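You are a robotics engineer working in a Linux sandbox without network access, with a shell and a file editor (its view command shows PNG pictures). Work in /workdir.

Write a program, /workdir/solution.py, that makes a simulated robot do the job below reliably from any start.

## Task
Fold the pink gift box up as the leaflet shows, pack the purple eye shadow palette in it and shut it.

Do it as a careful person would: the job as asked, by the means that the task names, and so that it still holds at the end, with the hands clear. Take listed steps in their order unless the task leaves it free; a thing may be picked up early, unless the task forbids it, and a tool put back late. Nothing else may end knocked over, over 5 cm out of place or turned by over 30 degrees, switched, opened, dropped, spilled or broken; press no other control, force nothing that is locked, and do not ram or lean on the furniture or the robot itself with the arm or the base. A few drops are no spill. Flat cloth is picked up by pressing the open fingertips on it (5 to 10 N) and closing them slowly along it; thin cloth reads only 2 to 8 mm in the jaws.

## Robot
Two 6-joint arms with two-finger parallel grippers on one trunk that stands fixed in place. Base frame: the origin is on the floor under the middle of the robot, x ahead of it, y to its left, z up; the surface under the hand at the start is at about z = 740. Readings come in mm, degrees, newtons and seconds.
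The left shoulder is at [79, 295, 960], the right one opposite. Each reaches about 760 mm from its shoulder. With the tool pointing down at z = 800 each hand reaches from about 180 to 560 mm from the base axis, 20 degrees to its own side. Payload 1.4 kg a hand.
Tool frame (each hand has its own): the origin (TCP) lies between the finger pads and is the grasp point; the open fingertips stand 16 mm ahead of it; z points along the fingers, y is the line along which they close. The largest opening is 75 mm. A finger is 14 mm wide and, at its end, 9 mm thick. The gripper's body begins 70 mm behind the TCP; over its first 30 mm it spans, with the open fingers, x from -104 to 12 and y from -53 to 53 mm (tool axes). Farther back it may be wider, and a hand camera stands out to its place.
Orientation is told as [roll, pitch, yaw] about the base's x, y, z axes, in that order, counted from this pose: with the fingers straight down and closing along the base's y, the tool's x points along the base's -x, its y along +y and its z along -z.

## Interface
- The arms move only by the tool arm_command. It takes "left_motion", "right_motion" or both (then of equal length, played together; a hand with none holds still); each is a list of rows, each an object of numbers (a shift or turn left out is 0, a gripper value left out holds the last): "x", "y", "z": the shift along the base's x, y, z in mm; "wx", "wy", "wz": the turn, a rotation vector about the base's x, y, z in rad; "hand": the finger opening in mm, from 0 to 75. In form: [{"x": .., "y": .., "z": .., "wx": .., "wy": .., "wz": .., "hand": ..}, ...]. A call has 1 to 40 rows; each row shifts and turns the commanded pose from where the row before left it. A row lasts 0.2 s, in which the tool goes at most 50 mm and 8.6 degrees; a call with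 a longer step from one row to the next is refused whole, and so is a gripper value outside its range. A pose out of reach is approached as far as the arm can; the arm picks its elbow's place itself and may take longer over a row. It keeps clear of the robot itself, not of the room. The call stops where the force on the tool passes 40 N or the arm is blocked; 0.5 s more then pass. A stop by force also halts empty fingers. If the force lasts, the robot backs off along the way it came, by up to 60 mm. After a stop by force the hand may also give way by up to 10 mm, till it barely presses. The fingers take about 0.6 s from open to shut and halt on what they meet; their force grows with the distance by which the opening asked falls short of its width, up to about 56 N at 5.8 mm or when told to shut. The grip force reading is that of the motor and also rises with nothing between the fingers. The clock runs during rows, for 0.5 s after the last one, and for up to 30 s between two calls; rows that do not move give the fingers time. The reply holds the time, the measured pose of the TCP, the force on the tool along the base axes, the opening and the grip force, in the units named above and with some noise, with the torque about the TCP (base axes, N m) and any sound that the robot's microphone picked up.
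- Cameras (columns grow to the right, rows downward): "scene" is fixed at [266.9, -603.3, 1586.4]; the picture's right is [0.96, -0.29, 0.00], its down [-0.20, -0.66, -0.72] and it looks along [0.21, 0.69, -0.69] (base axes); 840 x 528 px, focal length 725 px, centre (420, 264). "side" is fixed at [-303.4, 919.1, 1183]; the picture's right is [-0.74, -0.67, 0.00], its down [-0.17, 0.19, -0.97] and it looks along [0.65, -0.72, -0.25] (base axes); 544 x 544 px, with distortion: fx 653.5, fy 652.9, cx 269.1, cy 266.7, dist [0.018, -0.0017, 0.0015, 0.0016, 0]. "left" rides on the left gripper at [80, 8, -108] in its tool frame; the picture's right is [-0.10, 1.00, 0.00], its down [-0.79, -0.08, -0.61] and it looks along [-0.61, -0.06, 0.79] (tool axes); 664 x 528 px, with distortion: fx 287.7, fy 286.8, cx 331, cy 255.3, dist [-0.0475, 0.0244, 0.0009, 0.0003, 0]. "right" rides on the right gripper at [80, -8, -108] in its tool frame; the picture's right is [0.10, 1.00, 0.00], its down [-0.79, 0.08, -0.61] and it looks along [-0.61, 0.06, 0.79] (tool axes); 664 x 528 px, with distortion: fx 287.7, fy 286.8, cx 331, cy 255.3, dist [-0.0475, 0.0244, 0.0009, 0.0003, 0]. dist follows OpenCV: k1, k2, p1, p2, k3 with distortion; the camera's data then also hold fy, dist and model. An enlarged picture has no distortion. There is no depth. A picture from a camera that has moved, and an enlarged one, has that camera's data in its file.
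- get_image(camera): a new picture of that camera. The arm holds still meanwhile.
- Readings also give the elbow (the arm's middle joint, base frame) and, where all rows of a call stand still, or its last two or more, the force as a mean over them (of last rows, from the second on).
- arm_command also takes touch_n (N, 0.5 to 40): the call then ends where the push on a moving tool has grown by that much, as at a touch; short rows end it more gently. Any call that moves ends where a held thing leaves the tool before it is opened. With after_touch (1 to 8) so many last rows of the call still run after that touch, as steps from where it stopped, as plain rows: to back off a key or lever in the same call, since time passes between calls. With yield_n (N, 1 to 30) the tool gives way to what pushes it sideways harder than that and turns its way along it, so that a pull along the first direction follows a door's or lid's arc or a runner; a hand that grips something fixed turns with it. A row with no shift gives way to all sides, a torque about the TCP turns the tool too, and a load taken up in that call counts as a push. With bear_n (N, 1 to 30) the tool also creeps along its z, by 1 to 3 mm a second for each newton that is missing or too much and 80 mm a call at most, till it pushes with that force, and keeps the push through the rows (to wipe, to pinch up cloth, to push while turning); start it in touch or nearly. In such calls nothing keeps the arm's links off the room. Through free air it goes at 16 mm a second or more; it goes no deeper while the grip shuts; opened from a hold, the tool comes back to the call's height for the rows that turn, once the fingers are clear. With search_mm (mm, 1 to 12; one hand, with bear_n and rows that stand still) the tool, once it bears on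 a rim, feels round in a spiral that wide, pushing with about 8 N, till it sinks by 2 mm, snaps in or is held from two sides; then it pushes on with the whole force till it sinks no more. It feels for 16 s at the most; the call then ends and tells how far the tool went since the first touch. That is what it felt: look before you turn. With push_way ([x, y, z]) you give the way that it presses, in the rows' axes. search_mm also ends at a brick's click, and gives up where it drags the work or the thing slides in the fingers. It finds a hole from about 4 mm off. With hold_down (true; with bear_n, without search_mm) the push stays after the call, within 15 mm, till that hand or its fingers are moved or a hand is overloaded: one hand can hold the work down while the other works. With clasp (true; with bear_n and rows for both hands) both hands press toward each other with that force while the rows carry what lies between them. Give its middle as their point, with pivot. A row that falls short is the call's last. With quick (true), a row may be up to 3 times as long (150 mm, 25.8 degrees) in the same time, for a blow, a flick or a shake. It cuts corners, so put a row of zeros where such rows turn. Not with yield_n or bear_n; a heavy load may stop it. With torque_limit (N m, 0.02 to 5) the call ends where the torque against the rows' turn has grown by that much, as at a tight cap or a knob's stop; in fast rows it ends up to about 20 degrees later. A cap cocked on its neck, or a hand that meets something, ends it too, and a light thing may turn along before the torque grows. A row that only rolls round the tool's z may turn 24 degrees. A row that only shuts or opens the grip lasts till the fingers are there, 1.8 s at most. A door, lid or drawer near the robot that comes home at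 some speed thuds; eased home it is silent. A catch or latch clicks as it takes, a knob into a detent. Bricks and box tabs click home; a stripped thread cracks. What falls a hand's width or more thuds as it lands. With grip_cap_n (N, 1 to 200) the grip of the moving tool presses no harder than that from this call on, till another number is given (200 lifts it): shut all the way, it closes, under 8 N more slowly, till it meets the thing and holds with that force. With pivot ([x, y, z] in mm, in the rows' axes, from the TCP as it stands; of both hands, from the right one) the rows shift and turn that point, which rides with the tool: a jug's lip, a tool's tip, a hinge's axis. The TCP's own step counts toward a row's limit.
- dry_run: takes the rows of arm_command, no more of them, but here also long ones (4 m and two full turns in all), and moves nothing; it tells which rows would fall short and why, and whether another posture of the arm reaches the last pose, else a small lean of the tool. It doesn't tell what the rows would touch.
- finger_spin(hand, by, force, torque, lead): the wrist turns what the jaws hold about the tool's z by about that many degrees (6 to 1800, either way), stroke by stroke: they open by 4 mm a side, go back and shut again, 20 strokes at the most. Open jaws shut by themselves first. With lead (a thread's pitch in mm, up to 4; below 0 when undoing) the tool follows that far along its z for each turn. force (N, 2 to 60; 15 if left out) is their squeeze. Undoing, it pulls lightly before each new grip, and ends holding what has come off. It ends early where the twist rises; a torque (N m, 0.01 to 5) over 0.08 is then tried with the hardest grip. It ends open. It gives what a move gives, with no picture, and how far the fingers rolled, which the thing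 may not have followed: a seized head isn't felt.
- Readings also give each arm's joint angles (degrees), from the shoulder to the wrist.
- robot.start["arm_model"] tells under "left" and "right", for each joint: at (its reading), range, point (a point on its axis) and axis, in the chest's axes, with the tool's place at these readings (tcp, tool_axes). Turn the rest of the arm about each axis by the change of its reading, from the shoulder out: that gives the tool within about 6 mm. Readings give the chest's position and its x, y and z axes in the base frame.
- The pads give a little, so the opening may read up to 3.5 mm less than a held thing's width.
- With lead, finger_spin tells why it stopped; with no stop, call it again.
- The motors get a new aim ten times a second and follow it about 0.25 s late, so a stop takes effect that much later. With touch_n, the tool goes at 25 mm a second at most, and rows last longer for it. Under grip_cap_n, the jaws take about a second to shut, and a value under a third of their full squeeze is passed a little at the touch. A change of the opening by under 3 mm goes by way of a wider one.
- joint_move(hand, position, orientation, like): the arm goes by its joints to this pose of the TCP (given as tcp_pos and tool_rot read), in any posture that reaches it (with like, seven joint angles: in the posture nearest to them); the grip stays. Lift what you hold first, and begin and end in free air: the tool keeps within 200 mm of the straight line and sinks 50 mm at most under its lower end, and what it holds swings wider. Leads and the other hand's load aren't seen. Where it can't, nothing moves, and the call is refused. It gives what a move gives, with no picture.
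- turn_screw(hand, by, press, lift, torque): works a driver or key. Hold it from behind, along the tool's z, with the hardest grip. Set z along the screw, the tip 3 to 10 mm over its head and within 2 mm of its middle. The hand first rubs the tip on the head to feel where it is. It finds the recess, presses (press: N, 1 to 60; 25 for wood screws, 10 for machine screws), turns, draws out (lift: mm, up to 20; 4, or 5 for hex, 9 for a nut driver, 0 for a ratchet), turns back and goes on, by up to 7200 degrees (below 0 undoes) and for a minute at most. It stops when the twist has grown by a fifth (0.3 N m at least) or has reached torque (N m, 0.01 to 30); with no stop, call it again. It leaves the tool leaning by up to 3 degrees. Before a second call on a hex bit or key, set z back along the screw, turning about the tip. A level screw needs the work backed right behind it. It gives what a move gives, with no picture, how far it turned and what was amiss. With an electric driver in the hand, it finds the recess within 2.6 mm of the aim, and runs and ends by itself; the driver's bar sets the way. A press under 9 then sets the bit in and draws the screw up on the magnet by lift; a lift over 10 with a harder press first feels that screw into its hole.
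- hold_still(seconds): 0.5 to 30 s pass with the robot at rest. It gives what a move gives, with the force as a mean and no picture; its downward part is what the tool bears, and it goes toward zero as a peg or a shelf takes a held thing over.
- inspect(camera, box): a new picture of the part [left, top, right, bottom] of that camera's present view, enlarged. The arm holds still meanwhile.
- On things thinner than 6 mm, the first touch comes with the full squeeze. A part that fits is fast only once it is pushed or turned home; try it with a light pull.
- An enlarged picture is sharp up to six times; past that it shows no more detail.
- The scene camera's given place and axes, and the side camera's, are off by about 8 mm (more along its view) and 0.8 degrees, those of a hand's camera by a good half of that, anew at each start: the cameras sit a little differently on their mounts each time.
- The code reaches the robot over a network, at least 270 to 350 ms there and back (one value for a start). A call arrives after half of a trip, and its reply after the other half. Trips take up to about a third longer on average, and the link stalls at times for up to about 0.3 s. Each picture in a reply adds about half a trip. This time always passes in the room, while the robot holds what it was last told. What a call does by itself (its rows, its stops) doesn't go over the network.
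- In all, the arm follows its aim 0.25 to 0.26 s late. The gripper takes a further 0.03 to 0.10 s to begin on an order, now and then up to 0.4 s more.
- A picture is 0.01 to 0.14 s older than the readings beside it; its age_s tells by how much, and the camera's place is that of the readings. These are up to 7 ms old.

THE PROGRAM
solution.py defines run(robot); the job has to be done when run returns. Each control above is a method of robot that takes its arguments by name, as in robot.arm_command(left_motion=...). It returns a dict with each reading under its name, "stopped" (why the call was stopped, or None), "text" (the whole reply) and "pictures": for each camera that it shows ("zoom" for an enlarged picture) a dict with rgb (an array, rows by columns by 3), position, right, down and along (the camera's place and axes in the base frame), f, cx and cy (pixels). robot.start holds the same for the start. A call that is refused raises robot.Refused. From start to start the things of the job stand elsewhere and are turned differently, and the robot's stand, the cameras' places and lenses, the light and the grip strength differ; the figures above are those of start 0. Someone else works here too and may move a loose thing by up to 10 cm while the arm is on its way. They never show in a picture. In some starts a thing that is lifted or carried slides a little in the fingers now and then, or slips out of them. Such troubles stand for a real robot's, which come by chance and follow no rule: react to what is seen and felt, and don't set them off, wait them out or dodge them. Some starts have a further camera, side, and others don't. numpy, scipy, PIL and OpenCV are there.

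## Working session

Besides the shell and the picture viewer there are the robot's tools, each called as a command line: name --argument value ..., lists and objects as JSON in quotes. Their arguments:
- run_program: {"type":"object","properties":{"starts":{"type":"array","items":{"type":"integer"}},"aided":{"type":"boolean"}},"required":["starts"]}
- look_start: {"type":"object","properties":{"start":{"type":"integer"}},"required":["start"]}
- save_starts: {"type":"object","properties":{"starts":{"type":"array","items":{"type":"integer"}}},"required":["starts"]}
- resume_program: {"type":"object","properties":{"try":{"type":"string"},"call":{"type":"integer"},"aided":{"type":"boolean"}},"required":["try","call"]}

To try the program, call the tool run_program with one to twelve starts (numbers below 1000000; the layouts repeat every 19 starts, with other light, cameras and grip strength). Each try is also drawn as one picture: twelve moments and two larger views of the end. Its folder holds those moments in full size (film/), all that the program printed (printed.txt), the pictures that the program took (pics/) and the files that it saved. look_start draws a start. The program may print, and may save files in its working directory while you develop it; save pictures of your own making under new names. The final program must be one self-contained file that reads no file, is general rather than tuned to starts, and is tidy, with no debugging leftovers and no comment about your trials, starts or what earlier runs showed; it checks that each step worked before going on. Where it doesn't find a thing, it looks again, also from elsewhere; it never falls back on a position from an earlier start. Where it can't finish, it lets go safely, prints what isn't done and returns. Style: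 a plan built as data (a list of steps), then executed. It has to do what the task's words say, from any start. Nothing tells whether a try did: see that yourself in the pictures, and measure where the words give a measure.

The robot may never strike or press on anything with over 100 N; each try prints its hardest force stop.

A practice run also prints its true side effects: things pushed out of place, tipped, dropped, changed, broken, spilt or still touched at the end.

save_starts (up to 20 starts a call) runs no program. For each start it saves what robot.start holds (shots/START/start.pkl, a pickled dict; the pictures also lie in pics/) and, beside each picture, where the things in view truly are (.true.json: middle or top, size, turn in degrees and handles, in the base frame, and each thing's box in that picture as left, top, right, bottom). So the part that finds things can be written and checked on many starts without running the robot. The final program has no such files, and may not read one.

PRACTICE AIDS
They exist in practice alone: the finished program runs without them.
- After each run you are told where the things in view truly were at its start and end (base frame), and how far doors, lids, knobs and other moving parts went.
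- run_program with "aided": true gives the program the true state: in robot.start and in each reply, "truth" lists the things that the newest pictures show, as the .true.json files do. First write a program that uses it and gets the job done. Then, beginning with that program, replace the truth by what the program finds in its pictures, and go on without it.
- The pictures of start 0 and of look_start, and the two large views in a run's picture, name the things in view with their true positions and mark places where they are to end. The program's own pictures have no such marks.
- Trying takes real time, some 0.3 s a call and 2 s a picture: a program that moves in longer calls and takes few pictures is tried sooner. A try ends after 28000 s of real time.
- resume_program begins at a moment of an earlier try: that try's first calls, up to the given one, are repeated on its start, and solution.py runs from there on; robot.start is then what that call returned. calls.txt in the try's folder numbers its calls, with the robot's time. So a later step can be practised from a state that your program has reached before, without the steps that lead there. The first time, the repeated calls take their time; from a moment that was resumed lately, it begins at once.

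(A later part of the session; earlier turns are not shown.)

```bash
cd /workdir; cat skills.py
```

```text
from hands import *

Flap = namedtuple("Flap", "crease outward width")
FLAPS = {"sideR": Flap((76.5, 0), 0, 43), "sideL": Flap((-76.5, 0), 180, 43),
         "wingR": Flap((72, 163), 0, 35), "wingL": Flap((-72, 163), 180, 35),
         "flap": Flap((0, 202.5), 90, 34.2), "inner": Flap((0, -103), -90, 44),
         "front": Flap((0, -56.6), -90, 43.1), "back": Flap((0, 56.6), 90, 42.8)}
FRONT, STRIP, BACK, LID = 43.1, 6.6, 42.8, 103.1
FINGER = 8
FACE = CARD / 2


def ray(angle):
    """The direction of a panel that is turned up by this angle, in its crease's frame."""
    return vec(cosd(angle), 0, sind(angle))


class Folder(Hands):
    """The ways of bending the card. Each works in the frame of a crease: x outward, y along it, z up."""

    def hinge(self, name):
        return self.eyes.base() @ shift(*FLAPS[name].crease, FACE) @ rz(FLAPS[name].outward)

    def fold(self, name, to):
        """Bends a side, a wing or the flap further, in the way that its present angle allows."""
        self.eyes.moved.add(name)
        rest = max(0, self.eyes.angles[name])
        if rest < 33:
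            self.prise(name, rest)
        else:
            self.crease(name, rest, to)

    def prise(self, name, rest, span=76, most_tilt=48, start=38, end=90, speed=35, hand="left"):
        """One fingertip stands on the card while the other takes the flap's edge and rolls it up."""
        arm, H, width = self.arms[hand], self.hinge(name), FLAPS[name].width
        edge, lift = width * cosd(rest), max(width * sind(rest) - 1, 0)
        anchor, level, error, wide = edge - span, -2.3, 0, span - 1
        G = self.best_roll(hand, [H @ shift(anchor + 30, 0, z) @ ry(-t) for z, t in ((FACE, 0), (20, min(42, most_tilt)))])

        def stand(tilt, opening, z=FACE, x=None):
            return H @ shift(anchor if x is None else x, 0, z) @ ry(-tilt - error) @ shift(FINGER + opening / 2) @ G

        def press(T, force, at, hold_back=0, **options):
            return Way(T, H[:3, :3] @ vec(-hold_back, 0, -force), at=apply(H, (anchor + at, 0, FACE)), **options)

        def hook(angle, x):
            corner = width * ray(angle) - FACE * ray(angle + 90) - (x, 0, FACE)
            tilt = min(most_tilt, heading(corner[::2]) - np.degrees(np.arcsin(lift / np.linalg.norm(corner))))
            return tilt, corner @ ray(tilt) - FINGER

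        most_tilt = next((t for t in range(most_tilt, 20, -3) if arm.margin(stand(t, 45, x=anchor + 5), 18 * PRESS) > 2), 20)
        self.travel(hand, stand(level, wide, 12 + lift), wide)
        self.must(**{hand: [Way(stand(level, wide, 1), speed=30), press(stand(level, wide, 1), 12, 32)]})
        error = np.clip(np.degrees(np.arcsin(H[:3, 0] @ arm.pose()[:3, 2])) - level, -3, 3)
        apart, near = stand(level, wide), stand(level, span - FINGER)
        self.go(hand, press(apart, 16, 12), press(apart, 16, 12, opening=0), press(near, 16, 9, time=1.2), cap=7)
        least = max(0, round(hook(end, edge - FINGER - arm.width)[1] - 8)) if name == "flap" and rest > 5 else 0
        for _ in range(2):
            if self.go(hand, press(near, 23, 6, 3), press(near, 23, 6, 3, opening=least, time=0.4), cap=15 if rest < 5 else 12):
                break
        self.show("shut", hand, H, name)
        if arm.width < span - 24:
            raise Trouble("the fingers missed the edge")
        anchor = edge - FINGER - arm.width
        stroke = [hook(angle, anchor) for angle in (np.linspace(3, start, 4) if rest < 5 else np.linspace(rest + 3, end, 6))]
        self.go(hand, *[press(stand(t, w), min(22, 11 / sind(max(t, 5))), 2, 3, speed=speed) for t, w in stroke])
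        self.show("roll", hand, H, name)
        T = arm.pose()
        self.go(hand, Way(arm.goal, arm.push, opening=75), Way(T, speed=100), cap=200)
        self.fly(hand, Way(shift(z=25) @ T, speed=100), Way(stand(0, 75, 55, -25), speed=100))

    def crease(self, name, rest, to, hand="left"):
        """One fingertip stands on the card while the other draws the half-raised flap over toward it."""
        H, width = self.hinge(name), FLAPS[name].width
        anchor = max(-50, width * cosd(rest) - 76)
        G = self.best_roll(hand, [H @ shift(anchor + 30, 0, FACE) @ ry(-tilt) for tilt in (0, 20)])

        def draw(angle, clear=0, time=0):
            tilt = np.interp(angle - min(rest, 65), (0, 35), (3, 20))
            foot = -FACE * ray(angle + 90) - (anchor, 0, FACE)
            contact = min(width, -(foot @ ray(tilt + 90)) / (ray(angle) @ ray(tilt + 90)))
            opening = min(75, max((foot + r * ray(angle)) @ ray(tilt) for r in (contact, width)) - FINGER + clear)
            at = apply(H, (anchor + 2 + np.interp(angle, (90, 160), (0, 0.25)) * (opening + 6), 0, FACE))
            T = H @ shift(anchor, 0, FACE) @ ry(-tilt) @ shift(FINGER + opening / 2) @ G
            push = H[:3, :3] @ vec(-1, 0, -np.interp(angle, (50, 75), (20, 15)))
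            return Way(T, push, opening=round(opening), at=at, time=time)

        start, back = draw(rest, 14), 0.58 * to
        self.travel(hand, shift(z=width + 8) @ start.T, start.opening)
        self.must(20, **{hand: [Way(start.T, speed=50), start]})
        self.must(**{hand: [start, draw(rest, time=1)] + [draw(angle, time=0.8) for angle in np.linspace(rest, to, 7)[1:]]})
        self.show("over", hand, H, name)
        self.body.wait(8)
        self.go(hand, *[draw(angle, time=0.4) for angle in np.linspace(to, back, 4)[1:]], draw(back, 12, 0.4))
        self.go(hand, Way(draw(back, 12).T, speed=100))
        self.fly(hand, Way(draw(back, 12).T @ shift(z=-48), speed=100))

    def turn_ear(self, name, to):
        """Pinches an ear and turns it in with the wrist, while the other hand holds the blank down."""
        self.eyes.moved.add(name)
        at_back, side = name.startswith("b"), 1 if name.endswith("R") else -1
        hand, holder, end = ("left", "right", 1) if at_back else ("right", "left", -1)
        B, rest, back = self.eyes.base(), self.eyes.angles[name] + 2, 0.58 * to + 3
        H = B @ shift(side * 76.5, end * 53.2, FACE) @ ry(side * 3)
        leaning = shift(*B[:3, 0] * side * 32 * sind(87 - self.eyes.angles["side" + name[-1]]))

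        def grip(angle, roll, z=19):
            return H @ rz(end * (90 + side * angle)) @ shift(52 if roll and at_back else 42, 0, z) @ rz(roll) @ DOWN

        roll = max((0, 180), key=lambda r: min(self.arms[hand].margin(grip(angle, r)) for angle in np.linspace(rest, to, 9)))
        K = self.hover(holder, (25, 150), 20) if holder == "left" else self.hover(holder, (0, -120), -20)
        self.travel(hand, leaning @ grip(rest, roll, 58), 36)
        self.body.settle(hand, 2)
        self.pinch(hand, leaning @ grip(rest, roll), 36)
        self.show("pinch", hand, B, name, "side" + name[-1])
        turn = [Way(grip(angle, roll), speed=100) for angle in np.linspace(rest + 18, to, 9)]
        self.must(**{holder: [Way(K, speed=40), Way(K, 12 * PRESS)],
                     hand: [Way(leaning @ grip(rest, roll), time=1.2), Way(grip(rest, roll))] + turn})
        self.show("bent", hand, B, name, "side" + name[-1])
        self.body.wait(7)
        self.go(hand, *[Way(grip(angle, roll), speed=100) for angle in np.linspace(to - 10, back, 5)])
        self.body.free(**{holder: [Way(K, speed=100), Way(shift(z=10) @ K)],
                          hand: [Way(grip(back, roll), opening=26, time=0.6), Way(grip(back, roll, 58), speed=100)]})

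    def lift_inner(self):
        """Lifts the inner wall's edge off the table, far enough for a finger to get under it."""
        self.eyes.moved.add("inner")
        self.prise("inner", max(0, self.eyes.curl()), span=73, most_tilt=27, start=48, end=52, speed=30)

    def shovel(self, to=72, hand="right", holder="left"):
        """One fingertip goes under the lifted inner wall and raises the whole front."""
        self.eyes.moved |= {"front", "inner"}
        H, curl, hold, rest = self.hinge("front"), self.eyes.curl(), vec(0, 0, -20), 0.575 * (to - 13)
        R, G = H[:3, :3], self.best_roll(hand, [H @ shift(x, 0, z) @ ry(50) for x, z in ((100, 10), (0, 70))])

        def tip(x, z, push=(0, 0, 0), time=0):
            return Way(H @ shift(x, 0, z) @ ry(50) @ shift(-27) @ G, push, time=time)

        def arc(wall, strain):
            inner = wall + curl + 0.6 * strain
            x, _, z = FRONT * ray(wall) + STRIP * ray(wall + 0.3 * strain) + 18 * ray(inner) - FACE * ray(inner + 90)
            force = 11.6 * strain / np.interp(inner, (35, 50, 130), (85, 67, 63))
            return tip(x, max(z, 5), R @ ray(wall + 90 + 0.4 * (inner - wall)) * force, 0.6)

        K = self.hover(holder, (0, 2), 25)
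        self.travel(hand, tip(106, 14).T, 54)
        self.body.settle(hand, 1.5)
        self.must(**{holder: [Way(K, speed=40), Way(K, hold)], hand: [tip(103, 4.6, (0, 0, -2))]})
        lifting = [tip(76, 4.6, R @ vec(-1, 0, -1), 0.8)] + [arc(a, min(a, 0.425 * a + 7.5)) for a in np.linspace(8, to, 9)]
        self.must(**{hand: lifting, holder: self.resisting(K, lifting)})
        self.show("up", hand, H, "inner", "fearL", "fearR")
        self.body.wait(5)
        self.must(**{hand: [arc(a, a - rest) for a in np.linspace(to, rest, 4)[1:]], holder: [Way(K, hold, time=1.8)]})
        self.body.free(**{hand: [Way(shift(*R @ vec(45, 0, 8)) @ self.arms[hand].goal, speed=100)],
                          holder: [Way(K, speed=100), Way(shift(z=10) @ K)]})
        self.eyes.angles.update(front=48, **curled(curl + 4))

    @staticmethod
    def resisting(K, ways):
        """Way points of the hand that holds the base down against these of the other."""
        return [Way(K, vec(0, 0, -20) - way.push[:3] * (0.4, 0.4, 0), time=way.time) for way in ways]

    def front_angles(self, front, curl):
        """The front wall's angle and curl; seen end-on they are vague, so near the usual ones these weigh more."""
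        seen, usual = vec(self.eyes.angles["front"], self.eyes.curl()), vec(front, curl)
        return usual + 0.25 * (seen - usual) if (np.abs(seen - usual) < (7, 16)).all() else seen

    def nip(self, hand="right"):
        """Pinches the inner wall together with the narrow top strip, and bends the strip's own crease."""
        self.eyes.moved |= {"front", "inner"}
        arm, H, (front, curl) = self.arms[hand], self.hinge("front"), self.front_angles(47.5, 18)
        start, back = front + curl, min(front + 58, 102)
        G = self.best_roll(hand, [H @ shift(35, 0, z) @ ry(90 - a) for a, z in ((start, 30), (100, 15))]) @ shift(8)

        def grip(wall, inner, off=0):
            return H @ shift(*FRONT * ray(wall)) @ ry(90 - inner) @ shift(z=off + 1) @ G

        def turn(wall, inner, force, speed=60):
            return Way(grip(wall, inner), H[:3, :3] @ vec(0.1, 0, -1) * force, moment=-H[:3, 1] * 20 * force, speed=speed)

        to = next((a for a in range(118, 90, -2) if arm.margin(grip(12, a), turn(12, a, 20).push) > 2), 90)
        self.travel(hand, grip(front, start, 56), 32)
        self.go(hand, Way(grip(front, start, 16)))
        self.body.settle(hand)
        self.pinch(hand, grip(front, start), 32)
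        self.show("pinch", hand, H, "inner")
        bend = zip((25, 15, 10, 10), np.linspace(start + 15, to, 4), (16, 20, 20, 20))
        self.must(**{hand: [turn(front - 8, start + 6, 12)] + [turn(*point, 70) for point in bend]})
        self.show("bent %d" % to, hand, H, "inner")
        self.body.wait(5)
        self.go(hand, Way(grip(front - 4, back), PRESS, speed=70), Way(grip(front - 4, back), opening=40, time=0.6))
        self.fly(hand, Way(grip(front, back, 56), speed=100))
        self.eyes.angles.update(front=36, **curled(66))

    def roll(self, wall=85, hand="right", holder="left"):
        """One fingertip backs the front wall, the other curls the inner wall over, and they close on both."""
        self.eyes.moved |= {"front", "inner"}
        H, start = self.hinge("front"), min(100, self.front_angles(38, 64)[1])
        R, top = H[:3, :3], curled(start)["top"]
        G = self.best_roll(hand, [H @ shift(x, 0, z) @ ry(tilt) for x, z, tilt in ((50, 40, 50), (0, 15, 0))])

        def tips(upper, tilt, opening, on_upper=np.zeros(3), on_lower=np.zeros(3), time=0.5):
            push = np.r_[R @ (on_upper + on_lower), R @ np.cross(ray(180 - tilt) * opening / 2, on_upper - on_lower)]
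            return Way(H @ shift(*upper) @ ry(tilt) @ shift(opening / 2) @ G, push, opening=round(opening), time=time)

        def backing(angle):
            return 29 * ray(angle) - FACE * ray(angle + 90)

        def raising(angle, moment):
            share = np.interp(angle, (74, 85), (0, 0.8))
            forces = ray(angle + start + 90) * (1 - share) * moment / 55, vec(-1, 0, -0.2) * share * moment / 29
            return tips(backing(angle) + 40 * ray(128), 52, 40, *forces, time=0.7)

        def curling(curl):
            strip = np.interp(curl - start, (0, 45), (top, 88))
            upper = FRONT * ray(wall) + STRIP * ray(wall + strip) + 26 * ray(wall + curl) - FACE * ray(wall + curl + 90)
            apart = upper - backing(wall)
            tilt = max(4, heading((-apart[0], apart[2])))
            opening = apart @ ray(wall + 90) / cosd(tilt - 90 + wall)
            on_upper = ray(wall + curl + 90) * min(1, (curl - start) / 50) * 230 / 26
            support = max(0, 190 + np.cross(upper, on_upper)[1]) / ((upper - opening * ray(180 - tilt)) @ ray(wall))
            on_lower = support * (ray(wall + 90) - ray(wall) * np.interp(curl, (95, 120), (0.2, 0.55)))
            return tips(upper, tilt, opening, on_upper, on_lower)

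        def down(force):
            return Way(H @ shift(-12, 0, 8) @ G, force * PRESS[:3], moment=-H[:3, 1] * 20 * force, opening=30, time=0.8)

        self.travel(hand, tips(vec(72, 0, 25) + 40 * ray(128), 52, 40).T, 40)
        self.body.settle(hand, 1.5)
        K = self.hover(holder, (0, 2), 25)
        self.must(200, **{holder: [Way(K, speed=40), Way(K, 20 * PRESS)]})
        up = [Way(tips(vec(44, 0, 24) + 40 * ray(128), 52, 40).T, time=0.8), raising(64, 70), raising(74, 135), raising(wall, 190)]
        for ways in (up, [curling(curl) for curl in np.linspace(start + 8, 112, 5)]):
            self.must(**{hand: ways, holder: self.resisting(K, ways)})
            self.show("curl", hand, H, "inner", "fearL", "fearR", "sideL", "sideR")
        self.go(holder, Way(K, speed=100))
        self.fly(holder, Way(K @ shift(z=-50)), Way(shift(*R @ vec(-50, 0, 0)) @ K @ shift(z=-50), speed=150))
        self.go(hand, curling(123.5), curling(135), down(5))
        self.show("curl", hand, H, "inner", "fearL", "fearR", "sideL", "sideR")
        for force in (11, 17):
            if (inv(H) @ self.arms[hand].pose())[2, 3] > 20:
                self.go(hand, down(force))
                self.show("harder", hand, H, "inner", "fearL", "fearR", "sideL", "sideR")
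        self.clinch(hand, H, G)

    def clinch(self, hand, H, G):
        """Squeezes the front wall and the inner wall together and eases off, so that the tabs drop into their slots."""
        arm = self.arms[hand]
        for opening in (20, 13, 9, 5.5, 9, 5.5, 9, 13):
            self.go(hand, Way(H @ shift(FACE - max(opening, 9.6) / 2, 0, 6) @ G, opening=opening, time=0.8))
            self.show("clinch", hand, H, "inner")
        self.go(hand, Way(arm.goal, opening=24, time=1))
        self.fly(hand, Way(shift(z=70) @ arm.goal))

    def squeeze_front(self, hand="right"):
        """The front stands and its inner wall hangs over the ears: closes the fingers on both."""
        self.eyes.moved |= {"front", "inner"}
        H = self.hinge("front")
        G = self.best_roll(hand, [H @ shift(-20, 0, z) for z in (6, 80)])
        self.travel(hand, H @ shift(-11, 0, 65) @ G, 36)
        self.body.settle(hand)
        down = [Way(H @ shift(-12, 0, z) @ G, (0, 0, -force), moment=-H[:3, 1] * 100, opening=opening, time=0.8)
                for z, opening, force in ((22, 32, 7), (8, 30, 5))]
        self.must(200, **{hand: [Way(H @ shift(-11, 0, 30) @ G, opening=36)] + down})
        self.clinch(hand, H, G)

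    def press_front(self, hand="right"):
        """Presses on top of the rolled front wall, which clicks its tabs home."""
        self.eyes.moved |= {"front", "inner"}
        H = self.hinge("front")
        T = H @ shift(-5, 0, 45) @ self.best_roll(hand, [H @ shift(z=45)])
        self.travel(hand, shift(z=15) @ T, 0)
        self.body.settle(hand)
        self.go(hand, Way(T, speed=40), Way(T, 23 * PRESS, time=2.4))
        self.show("press", hand, H, "inner")
        self.go(hand, Way(T, speed=100))
        self.fly(hand, Way(shift(z=35) @ T))

    def raise_lid(self, hand="left", holder="right"):
        """Pinches the standing flap and swings the lid, with the back wall, up by it."""
        self.eyes.moved |= {"back", "flap"}
        H, flap = self.hinge("back"), self.eyes.angles["flap"]

        def on_flap(back, flap, off=14):
            return H @ ry(-back) @ shift(BACK + LID) @ ry(90 - flap) @ shift(z=off)

        def swing(back, moment):
            T = on_flap(back, flap - min(10, back / 6)) @ G
            return Way(T, H[:3, :3] @ ray(back + 90) * moment / (BACK + LID), speed=80)

        G = self.best_roll(hand, [on_flap(0, flap), on_flap(55, flap - 10)])
        to = next((a for a in range(55, 34, -3) if self.arms[hand].margin(swing(a, 200).T, swing(a, 200).push) > 3), 34)
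        start, rest = max(0, self.eyes.angles["back"]), 0.52 * to
        self.travel(hand, on_flap(start, flap, 55) @ G, 40)
        self.pinch(hand, on_flap(start, flap) @ G, 40)
        K = self.hover(holder, (0, 0), -26)
        self.must(**{holder: [Way(K, speed=40), Way(K, 14 * PRESS)]})
        self.must(**{hand: [swing(a, 200) for a in np.linspace(start + 8, to, 6)]})
        self.show("up %d" % to, hand, H, "back", "lid", "flap")
        self.body.wait(3)
        self.must(**{hand: [swing(a, 0) for a in np.linspace(to, rest, 4)[1:]] + [Way(on_flap(rest, flap) @ G, opening=40, time=0.6)]})
        self.body.free(**{hand: [Way(on_flap(rest, flap, 50) @ G, speed=100)],
                          holder: [Way(K, speed=100), Way(K @ shift(z=-50), speed=100)]})

    def lid_pusher(self, hand, opening):
        """Makes way points of fingertips on the outside of the lid: the upper one leads, then both lie flat on it."""
        H = self.hinge("back")
        G = self.best_roll(hand, [H @ shift(x, 0, z) @ ry(tilt) for x, z, tilt in ((150, 40, 45), (20, 110, 45), (-40, 45, 0))])

        def push(back, lid, spot, force=0, drag=0, clear=0, at=None, **options):
            slope = back + lid
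            hinge = BACK * ray(back) - (FACE + clear) * ray(slope + 90)
            T = H @ shift(*hinge + spot * ray(slope)) @ ry(min(180 - slope, 45)) @ shift(FINGER + opening / 2) @ G
            force = H[:3, :3] @ (ray(slope + 90) - drag * ray(slope)) * force
            return Way(T, force, at=apply(H, hinge + (at or spot) * ray(slope)), opening=opening, **options)

        return push

    def stand_back(self, hand="left", holder="right"):
        """Pushes the lid from behind till the back wall stands upright, while the other hand holds the base."""
        self.eyes.moved |= {"back", "flap"}
        push, start, lid = self.lid_pusher(hand, 0), self.eyes.angles["back"], self.eyes.angles["lid"]

        def spot(back):
            return np.interp(back, (45, 85), (92, 70))

        behind = push(start, lid, spot(start), clear=15).T
        self.travel(hand, behind @ shift(z=-25), 0)
        K = self.hover(holder, (0, 0), -26)
        self.must(**{holder: [Way(K, speed=40), Way(K, 14 * PRESS)], hand: [Way(behind)]})
        up = [push(a, lid, spot(a), min(220, 6 * (a - start)) / (43 + spot(a)), 0.3, time=0.6) for a in np.linspace(start, 90, 7)]
        self.must(**{hand: up + [push(90, lid + 8, spot(90), 2.5, 0.3, time=0.6)]})
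        self.show("upright", hand, self.hinge("back"), "back", "lid", "flap")
        self.body.wait(8)
        away = push(50, lid, spot(50), clear=15)
        self.must(**{hand: [push(a, lid, spot(a), (a - 50) / 25, time=0.6) for a in (80, 65, 50)] + [away]})
        self.body.free(**{hand: [Way(away.T @ shift(z=-25), speed=100)],
                          holder: [Way(K, speed=100), Way(K @ shift(z=-50), speed=100)]})

    def shut_lid(self, hand="left"):
        """Lays open fingertips flat on the lid and presses it level, once its flap is inside the box."""
        self.eyes.moved |= {"back", "lid"}
        push, back, lid = self.lid_pusher(hand, 50), self.eyes.angles["back"], self.eyes.angles["lid"]

        def iron(slope, force, moment, forward, time=0.8):
            return push(90, 90 - slope, 67, force, (sind(slope) - forward / force) / cosd(slope), at=moment / force, time=time)

        if back + lid < 155:
            self.tuck(hand, push, iron)
        else:
            self.travel(hand, push(90, min(90, back + lid - 90), 67, clear=15).T, 50)
        self.go(hand, iron(3, 12, 550, 1), iron(0, 15, 760, 0))
        self.body.wait(2)
        self.show("held", hand, self.hinge("back"), "back", "lid", "flap")
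        self.go(hand, push(90, 90, 67, speed=100))
        self.fly(hand, push(90, 90, 67, clear=45))

    def tuck(self, hand, push, iron, up=27, bent=110):
        """One hand lowers the lid; the other first keeps the box from sliding and then tucks the flap in."""
        H, other, (back, lid, flap) = self.hinge("back"), OTHER[hand], map(self.eyes.angles.get, ("back", "lid", "flap"))
        R, G = H[:3, :3], self.best_roll(other, [H @ shift(-121, 0, 5) @ ry(-45), H @ shift(-110, 0, 70) @ ry(-24)])
        stop, behind = H @ shift(-121, 0, 4.2) @ ry(-45) @ G, push(back, lid, 67, clear=15).T

        def on_flap(slope, flap, force, clear=0, spot=26, **options):
            way = 180 - slope + flap
            point = BACK * ray(90) + LID * ray(180 - slope) + spot * ray(way) - (FACE + clear) * ray(way + 90)
            return Way(H @ shift(*point) @ ry(-24) @ shift(-FINGER) @ G, R @ ray(-12) * force, **options)

        self.travel(other, shift(*R @ vec(-6, 0, 10)) @ stop, 0)
        self.body.settle(other)
        self.travel(hand, behind @ shift(z=-35), 50)
        self.must(**{other: [Way(stop, speed=40), Way(stop, 14 * PRESS)], hand: [Way(behind)]})
        ways = [push(a, lid, 67, min(200, 4.5 * (a - back)) / 110, 0.45, time=0.7) for a in np.linspace(back, 90, 4)[1:]]
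        for slope, *load in ((76, 3.8, 255, 3.3), (60, 3.6, 240, 2.3), (45, 4, 225, 1.8), (35, 6, 220, 2)):
            ways += [iron(slope, *load, 0.9)] * int(slope < 85 - lid)
        self.must(200, **{hand: ways + [iron(up, 10, 220, 2.2, 0.9)]})
        self.show("lower", "lid", H)
        self.go(other, Way(stop, speed=100))
        self.fly(other, Way(shift(*R @ vec(-20, 0, 30)) @ stop, speed=100), on_flap(up, flap, 0, 12, speed=120))
        self.body.settle(other)
        force = 4.2 * (bent - min(flap, 70)) / 26
        stroke = list(zip(np.linspace(flap, bent, 4), np.linspace(0, force, 4)))
        self.must(**{other: [on_flap(up, a, f, time=0.7) for a, f in stroke], hand: [iron(up, 10, 170, 2.2 + f / 2, 0.7) for _, f in stroke]})
        self.show("tuck", "lid", H)
        for _ in range(3):
            lag = R[:, 0] @ gap(self.arms[other].pose(), self.arms[other].goal)[:3]
            if lag < 1.5:
                break
            force += min(2.5, lag / 2)
            self.must(**{other: [on_flap(up, bent, force, time=0.6)], hand: [iron(up, 10, 170, 2.2 + force / 2, 0.6)]})
            self.show("more", "lid", H)
        for extra in (0.5, 2.5, 4.5):
            self.must(**{other: [on_flap(slope, bent, force + extra, spot=spot, time=0.8) for slope, spot in ((22, 26), (17, 21))],
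                         hand: [iron(slope, 10, 240, 2.2 + force / 2) for slope in (21, 14.5)]})
            self.show("sink", "lid", H)
            if heading(-(R.T @ self.arms[hand].pose()[:3, 2])[::-2]) < 17:
                break
        else:
            raise Trouble("the flap did not go in")
        self.must(**{other: [on_flap(17, bent - 8, 0, spot=18, time=0.8), on_flap(17, bent - 8, 0, 15, 1, time=0.6)],
                     hand: [iron(12, 10, 330, 2), iron(9, 10, 380, 1.5, 0.6)]})
        self.show("in", "lid", H)
        self.go(other, Way(shift(*R @ vec(-45, 0, 10)) @ self.arms[other].goal, speed=100))

    def repose(self, goal):
        """Pinches a standing side and slides the box toward a place, as far as one wrist can."""
        turn, (start, end) = wrap(goal[2] - self.eyes.box[2]), (apply(flat(p), MIDDLE) for p in (self.eyes.box, goal))
        moves, options = [shift(*start + u * (end - start)) @ rz(u * turn) @ shift(*-start) for u in np.linspace(0, 1, 21)], []
        for name, (hand, arm), roll in product(("sideL", "sideR"), self.arms.items(), (90, -90)):
            rest, path = self.eyes.angles[name], []
            G = self.hinge(name) @ ry(90 - min(90, rest + 4)) @ shift(z=24) @ rz(roll) @ DOWN
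            if rest < 50 or arm.margin(G @ shift(z=-40)) < 4:
                continue
            for T in (shift(z=3) @ move @ G for move in moves):
                if min(arm.margin(T), arm.margin(T @ shift(z=-40))) < 4 or path and abs(arm.solve(T)[5] - arm.solve(path[-1])[5]) > 60:
                    break
                path.append(T)
            options += [(n + min(map(arm.margin, path[:n])) / 100, hand, G, path[:n]) for n in range(len(path), 2, -5)]
        for _, hand, G, path in sorted(options, key=first, reverse=True):
            if self.can_pass(hand, G @ shift(z=-35), G, *path[::3], path[-1], path[-1] @ shift(z=-40)):
                break
        else:
            raise Trouble("no hand can move the box")
        self.travel(hand, G @ shift(z=-35), 40)
        self.pinch(hand, G, 40)
        B, T = moves[len(path) - 1] @ self.eyes.base(), shift(z=-3) @ path[-1]
        self.must(**{hand: [Way(P, speed=100) for P in path]})
        self.eyes.box = vec(*B[:2, 3], heading(B[:2, 0]))
        self.body.settle(hand, 2)
        self.go(hand, Way(T, time=0.4), Way(T, opening=40, time=0.6))
        self.fly(hand, Way(T @ shift(z=-40), speed=100))

    def palette_grips(self, place, goal, most_lean=30, spare=3):
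        """The right hand's poses for taking the palette at one place and leaving it at another, the most upright first."""
        arm = self.arms["right"]
        for lean, roll, turn in product((0, 10, -10, 20, -18, 30), (0, 180), (0, 180)):
            G = rz(roll) @ shift(z=4 + abs(lean) / 8) @ ry(-lean) @ DOWN
            ends = flat(place) @ G, flat(goal) @ rz(turn) @ G
            if abs(lean) <= most_lean and min(arm.margin(shift(z=z) @ T) for T in ends for z in (0, 60)) > spare:
                yield ends

    def reach_palette(self, goal, hand="right"):
        """The open hand comes to stand over the palette, and makes sure that it still lies there."""
        for _ in range(3):
            place = self.eyes.palette
            for take, leave in self.palette_grips(place, goal):
                if all(self.can_pass(hand, shift(z=45) @ T, T) for T in (take, leave)):
                    break
            else:
                raise Trouble("the palette is out of reach")
            self.travel(hand, shift(z=50) @ take, 75)
            seen = TableView(self.eyes.view(hand)).find_palette(place)
            self.show("palette", None if seen is None else (seen - place).round(1))
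            if seen is None:
                break
            if np.linalg.norm((seen - place)[:2]) < 7 and abs(wrap(2 * (seen - place)[2])) < 16:
                return take, leave
            self.eyes.palette = seen
        raise Trouble("the palette is not where it was")

    def carry(self, goal, floor=0, hand="right"):
        """Picks the palette up across its width and lays it down elsewhere."""
        arm, (take, leave) = self.arms[hand], self.reach_palette(goal)
        self.go(hand, Way(shift(z=30) @ take))
        self.body.settle(hand)
        self.must(25, **{hand: [Way(take), Way(take, opening=0, time=1)]})
        self.show("grip", hand, flat(self.eyes.palette))
        for T in (shift(z=floor) @ leave, take):
            if not 48 < arm.width < 58:
                raise Trouble("the fingers do not hold the palette")
            with suppress(Trouble, self.body.robot.Refused):
                self.travel(hand, shift(z=55) @ T, height=TABLE + 62)
                break
        self.body.settle(hand)
        self.go(hand, Way(T, speed=40))
        self.show("down", hand, T)
        self.go(hand, Way(T, opening=66, time=0.8), cap=200)
        self.fly(hand, Way(shift(z=60) @ T, speed=80))
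```

```bash
cd /workdir; cat job.py
```

```text
from skills import *

FOR_SIDES, FOR_FRONT_EARS = vec(382, 113, 45), vec(336, 46, 19)
FOR_BACK_EARS, FOR_LID = vec(370, 108, -13), vec(376, 50, -5)


def clearance(place):
    """How far a palette that lies so stays from all the places that the blank will cover."""
    P = rim_of(place, PALETTE)
    distances = [np.linalg.norm(P - CENTRE, axis=1).min() - 205]
    for box in (FOR_FRONT_EARS, FOR_BACK_EARS, FOR_LID):
        out = np.abs((P - box[:2]) @ rz(box[2])[:2, :2] - (0, 43)) - (82, 194)
        distances.append(np.where(out.max(1) > 0, np.linalg.norm(out.clip(0), axis=1), out.max(1)).min())
    return min(distances)


class Job(Folder):
    """The steps that need a choice, and the tests of whether a step is done."""

    def __init__(self, body, eyes):
        super().__init__(body, eyes)
        self.measured = self.squeezed = self.locked = False
        self.first_side = None

    def look(self, palette=False):
        self.search(self.eyes.find_box if self.measured else self.eyes.find_blank, "the box")
        if palette:
            self.search(self.eyes.find_palette, "the palette")
        self.show("LOOK")

    def at(self, place):
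        return np.linalg.norm((self.eyes.box - place)[:2]) < 18 and abs(wrap(self.eyes.box[2] - place[2])) < 6

    def centred(self):
        return np.linalg.norm(self.eyes.middle() - CENTRE) < 30

    def measure(self):
        self.measure_arms()
        self.measured = True

    def can_carry(self, place, goal, most_lean, spare=3):
        return any(self.palette_grips(place, goal, most_lean, spare))

    def palette_clear(self):
        return clearance(self.eyes.palette) > 4 and self.can_carry(self.eyes.palette, FOR_LID, 20)

    def park_palette(self):
        """Lays the palette on bare table that the blank will not need, within easy reach."""
        now, options = self.eyes.palette, []
        for place in np.array(list(product(range(330, 580, 10), range(-260, -30, 10), range(0, 180, 20))), float):
            room = min(clearance(place), self.eyes.room_for(place))
            options.append((min(room, 35) - np.linalg.norm((place - now)[:2]) / 50, room, place))
        options.sort(key=first, reverse=True)
        for least, lean in ((12, 10), (12, 20), (6, 20)):
            for _, room, place in options:
                if room > least and self.can_carry(place, FOR_LID, lean, 8) and self.can_carry(now, place, 30):
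                    self.show("park", place, room)
                    return self.carry(place)
        raise Trouble("there is no free place for the palette")

    def far_side(self):
        """The side that lies further from the robot at first: the table is sure to be under it."""
        self.first_side = self.first_side or max(("sideL", "sideR"), key=lambda name: self.hinge(name)[0, 3])
        return self.first_side

    def front_rolled(self):
        return self.eyes.angles["front"] > 80 and self.eyes.curl() > 160

    def lock_front(self):
        """Does what the front wall needs next: rolling over, pressing home, or squeezing once more."""
        press, self.squeezed = self.squeezed and self.front_rolled(), False
        if press:
            self.press_front()
            self.locked = self.body.clicks > 0
            self.eyes.angles.update(fearL=90, fearR=90)
            return
        if self.eyes.angles["front"] < 75:
            self.roll()
        else:
            self.squeeze_front()
        self.squeezed = True

    def pack(self):
        self.carry(self.eyes.box, CARD)

    def packed(self):
        return np.linalg.norm((self.eyes.palette - self.eyes.box)[:2]) < 10

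    def shut(self):
        return self.eyes.angles["back"] > 80 and self.eyes.angles["back"] + self.eyes.angles["lid"] > 176


Step = namedtuple("Step", "what act done tries place palette", defaults=(None, False))


def bent(name, least):
    return lambda job: job.eyes.angles[name] >= least


def folding(what, name, to, least, place):
    return Step(what, lambda job: job.fold(name, to), bent(name, least), 20, place)


def turning(what, name, to, least, place):
    return Step(what, lambda job: job.turn_ear(name, to), bent(name, least), 4, place)


PLAN = [
    Step("slide the blank to the middle", Job.drag, Job.centred, 6),
    Step("measure the arms", Job.measure, lambda job: job.measured, 3),
    Step("put the palette aside", Job.park_palette, Job.palette_clear, 6, palette=True),
    Step("fold the first side up", lambda job: job.fold(job.far_side(), 153), lambda job: bent(job.far_side(), 76)(job), 20),
    folding("fold the left side up", "sideL", 153, 76, FOR_SIDES),
    folding("fold the right side up", "sideR", 153, 76, FOR_SIDES),
    turning("turn the left front ear in", "fearL", 135, 70, FOR_FRONT_EARS),
    turning("turn the right front ear in", "fearR", 135, 70, FOR_FRONT_EARS),
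    turning("turn the left back ear in", "bearL", 156, 84, FOR_BACK_EARS),
    turning("turn the right back ear in", "bearR", 156, 84, FOR_BACK_EARS),
    Step("lift the inner wall", Job.lift_inner, lambda job: job.eyes.curl() >= 11, 12, FOR_BACK_EARS),
    Step("raise the front wall", Job.shovel, bent("front", 28), 3, FOR_BACK_EARS),
    Step("crease the top of the front wall", Job.nip, lambda job: job.eyes.curl() >= 48, 3, FOR_LID),
    Step("roll the front wall over the ears and click it home", Job.lock_front, lambda job: job.locked and job.front_rolled(), 14, FOR_LID),
    folding("crease the left wing", "wingL", 160, 86, FOR_LID),
    folding("crease the right wing", "wingR", 160, 86, FOR_LID),
    folding("crease the flap", "flap", 115, 56, FOR_LID),
    Step("raise the back wall", Job.raise_lid, bent("back", 15), 3, FOR_LID),
    Step("stand the back wall up", Job.stand_back, bent("back", 40), 3),
    Step("pack the palette", Job.pack, Job.packed, 6, palette=True),
    Step("shut the lid", Job.shut_lid, Job.shut, 4),
]


def carry_out(job, step):
    """Tries a step till a look shows that it is done, first bringing the box to where the arms can do it."""
    tries = moves = 0
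    if job.eyes.box is None or step.palette:
        job.look(step.palette)
    while not step.done(job):
        if tries == step.tries or moves == 10:
            raise Trouble("it did not work in %d tries" % tries)
        try:
            if step.place is None or job.at(step.place):
                tries += 1
                job.show("step", step.what)
                step.act(job)
            else:
                moves += 1
                job.show("move", step.place)
                job.repose(step.place)
        except (Trouble, job.body.robot.Refused) as trouble:
            print("%s: %s" % (step.what, trouble))
            job.show("TROUBLE", trouble)
            job.let_go()
        job.look(step.palette)


def execute(job, plan):
    for number, step in enumerate(plan):
        try:
            carry_out(job, step)
        except (Trouble, job.body.robot.Refused) as trouble:
            job.let_go()
            print("Stopped, because %s. Not done: %s." % (trouble, "; ".join(left.what for left in plan[number:])))
            return
    print("The box is folded, the palette is in it and the lid is shut.")


def run(robot):
    body = Body(robot)
    execute(Job(body, Eyes(body)), PLAN)
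```

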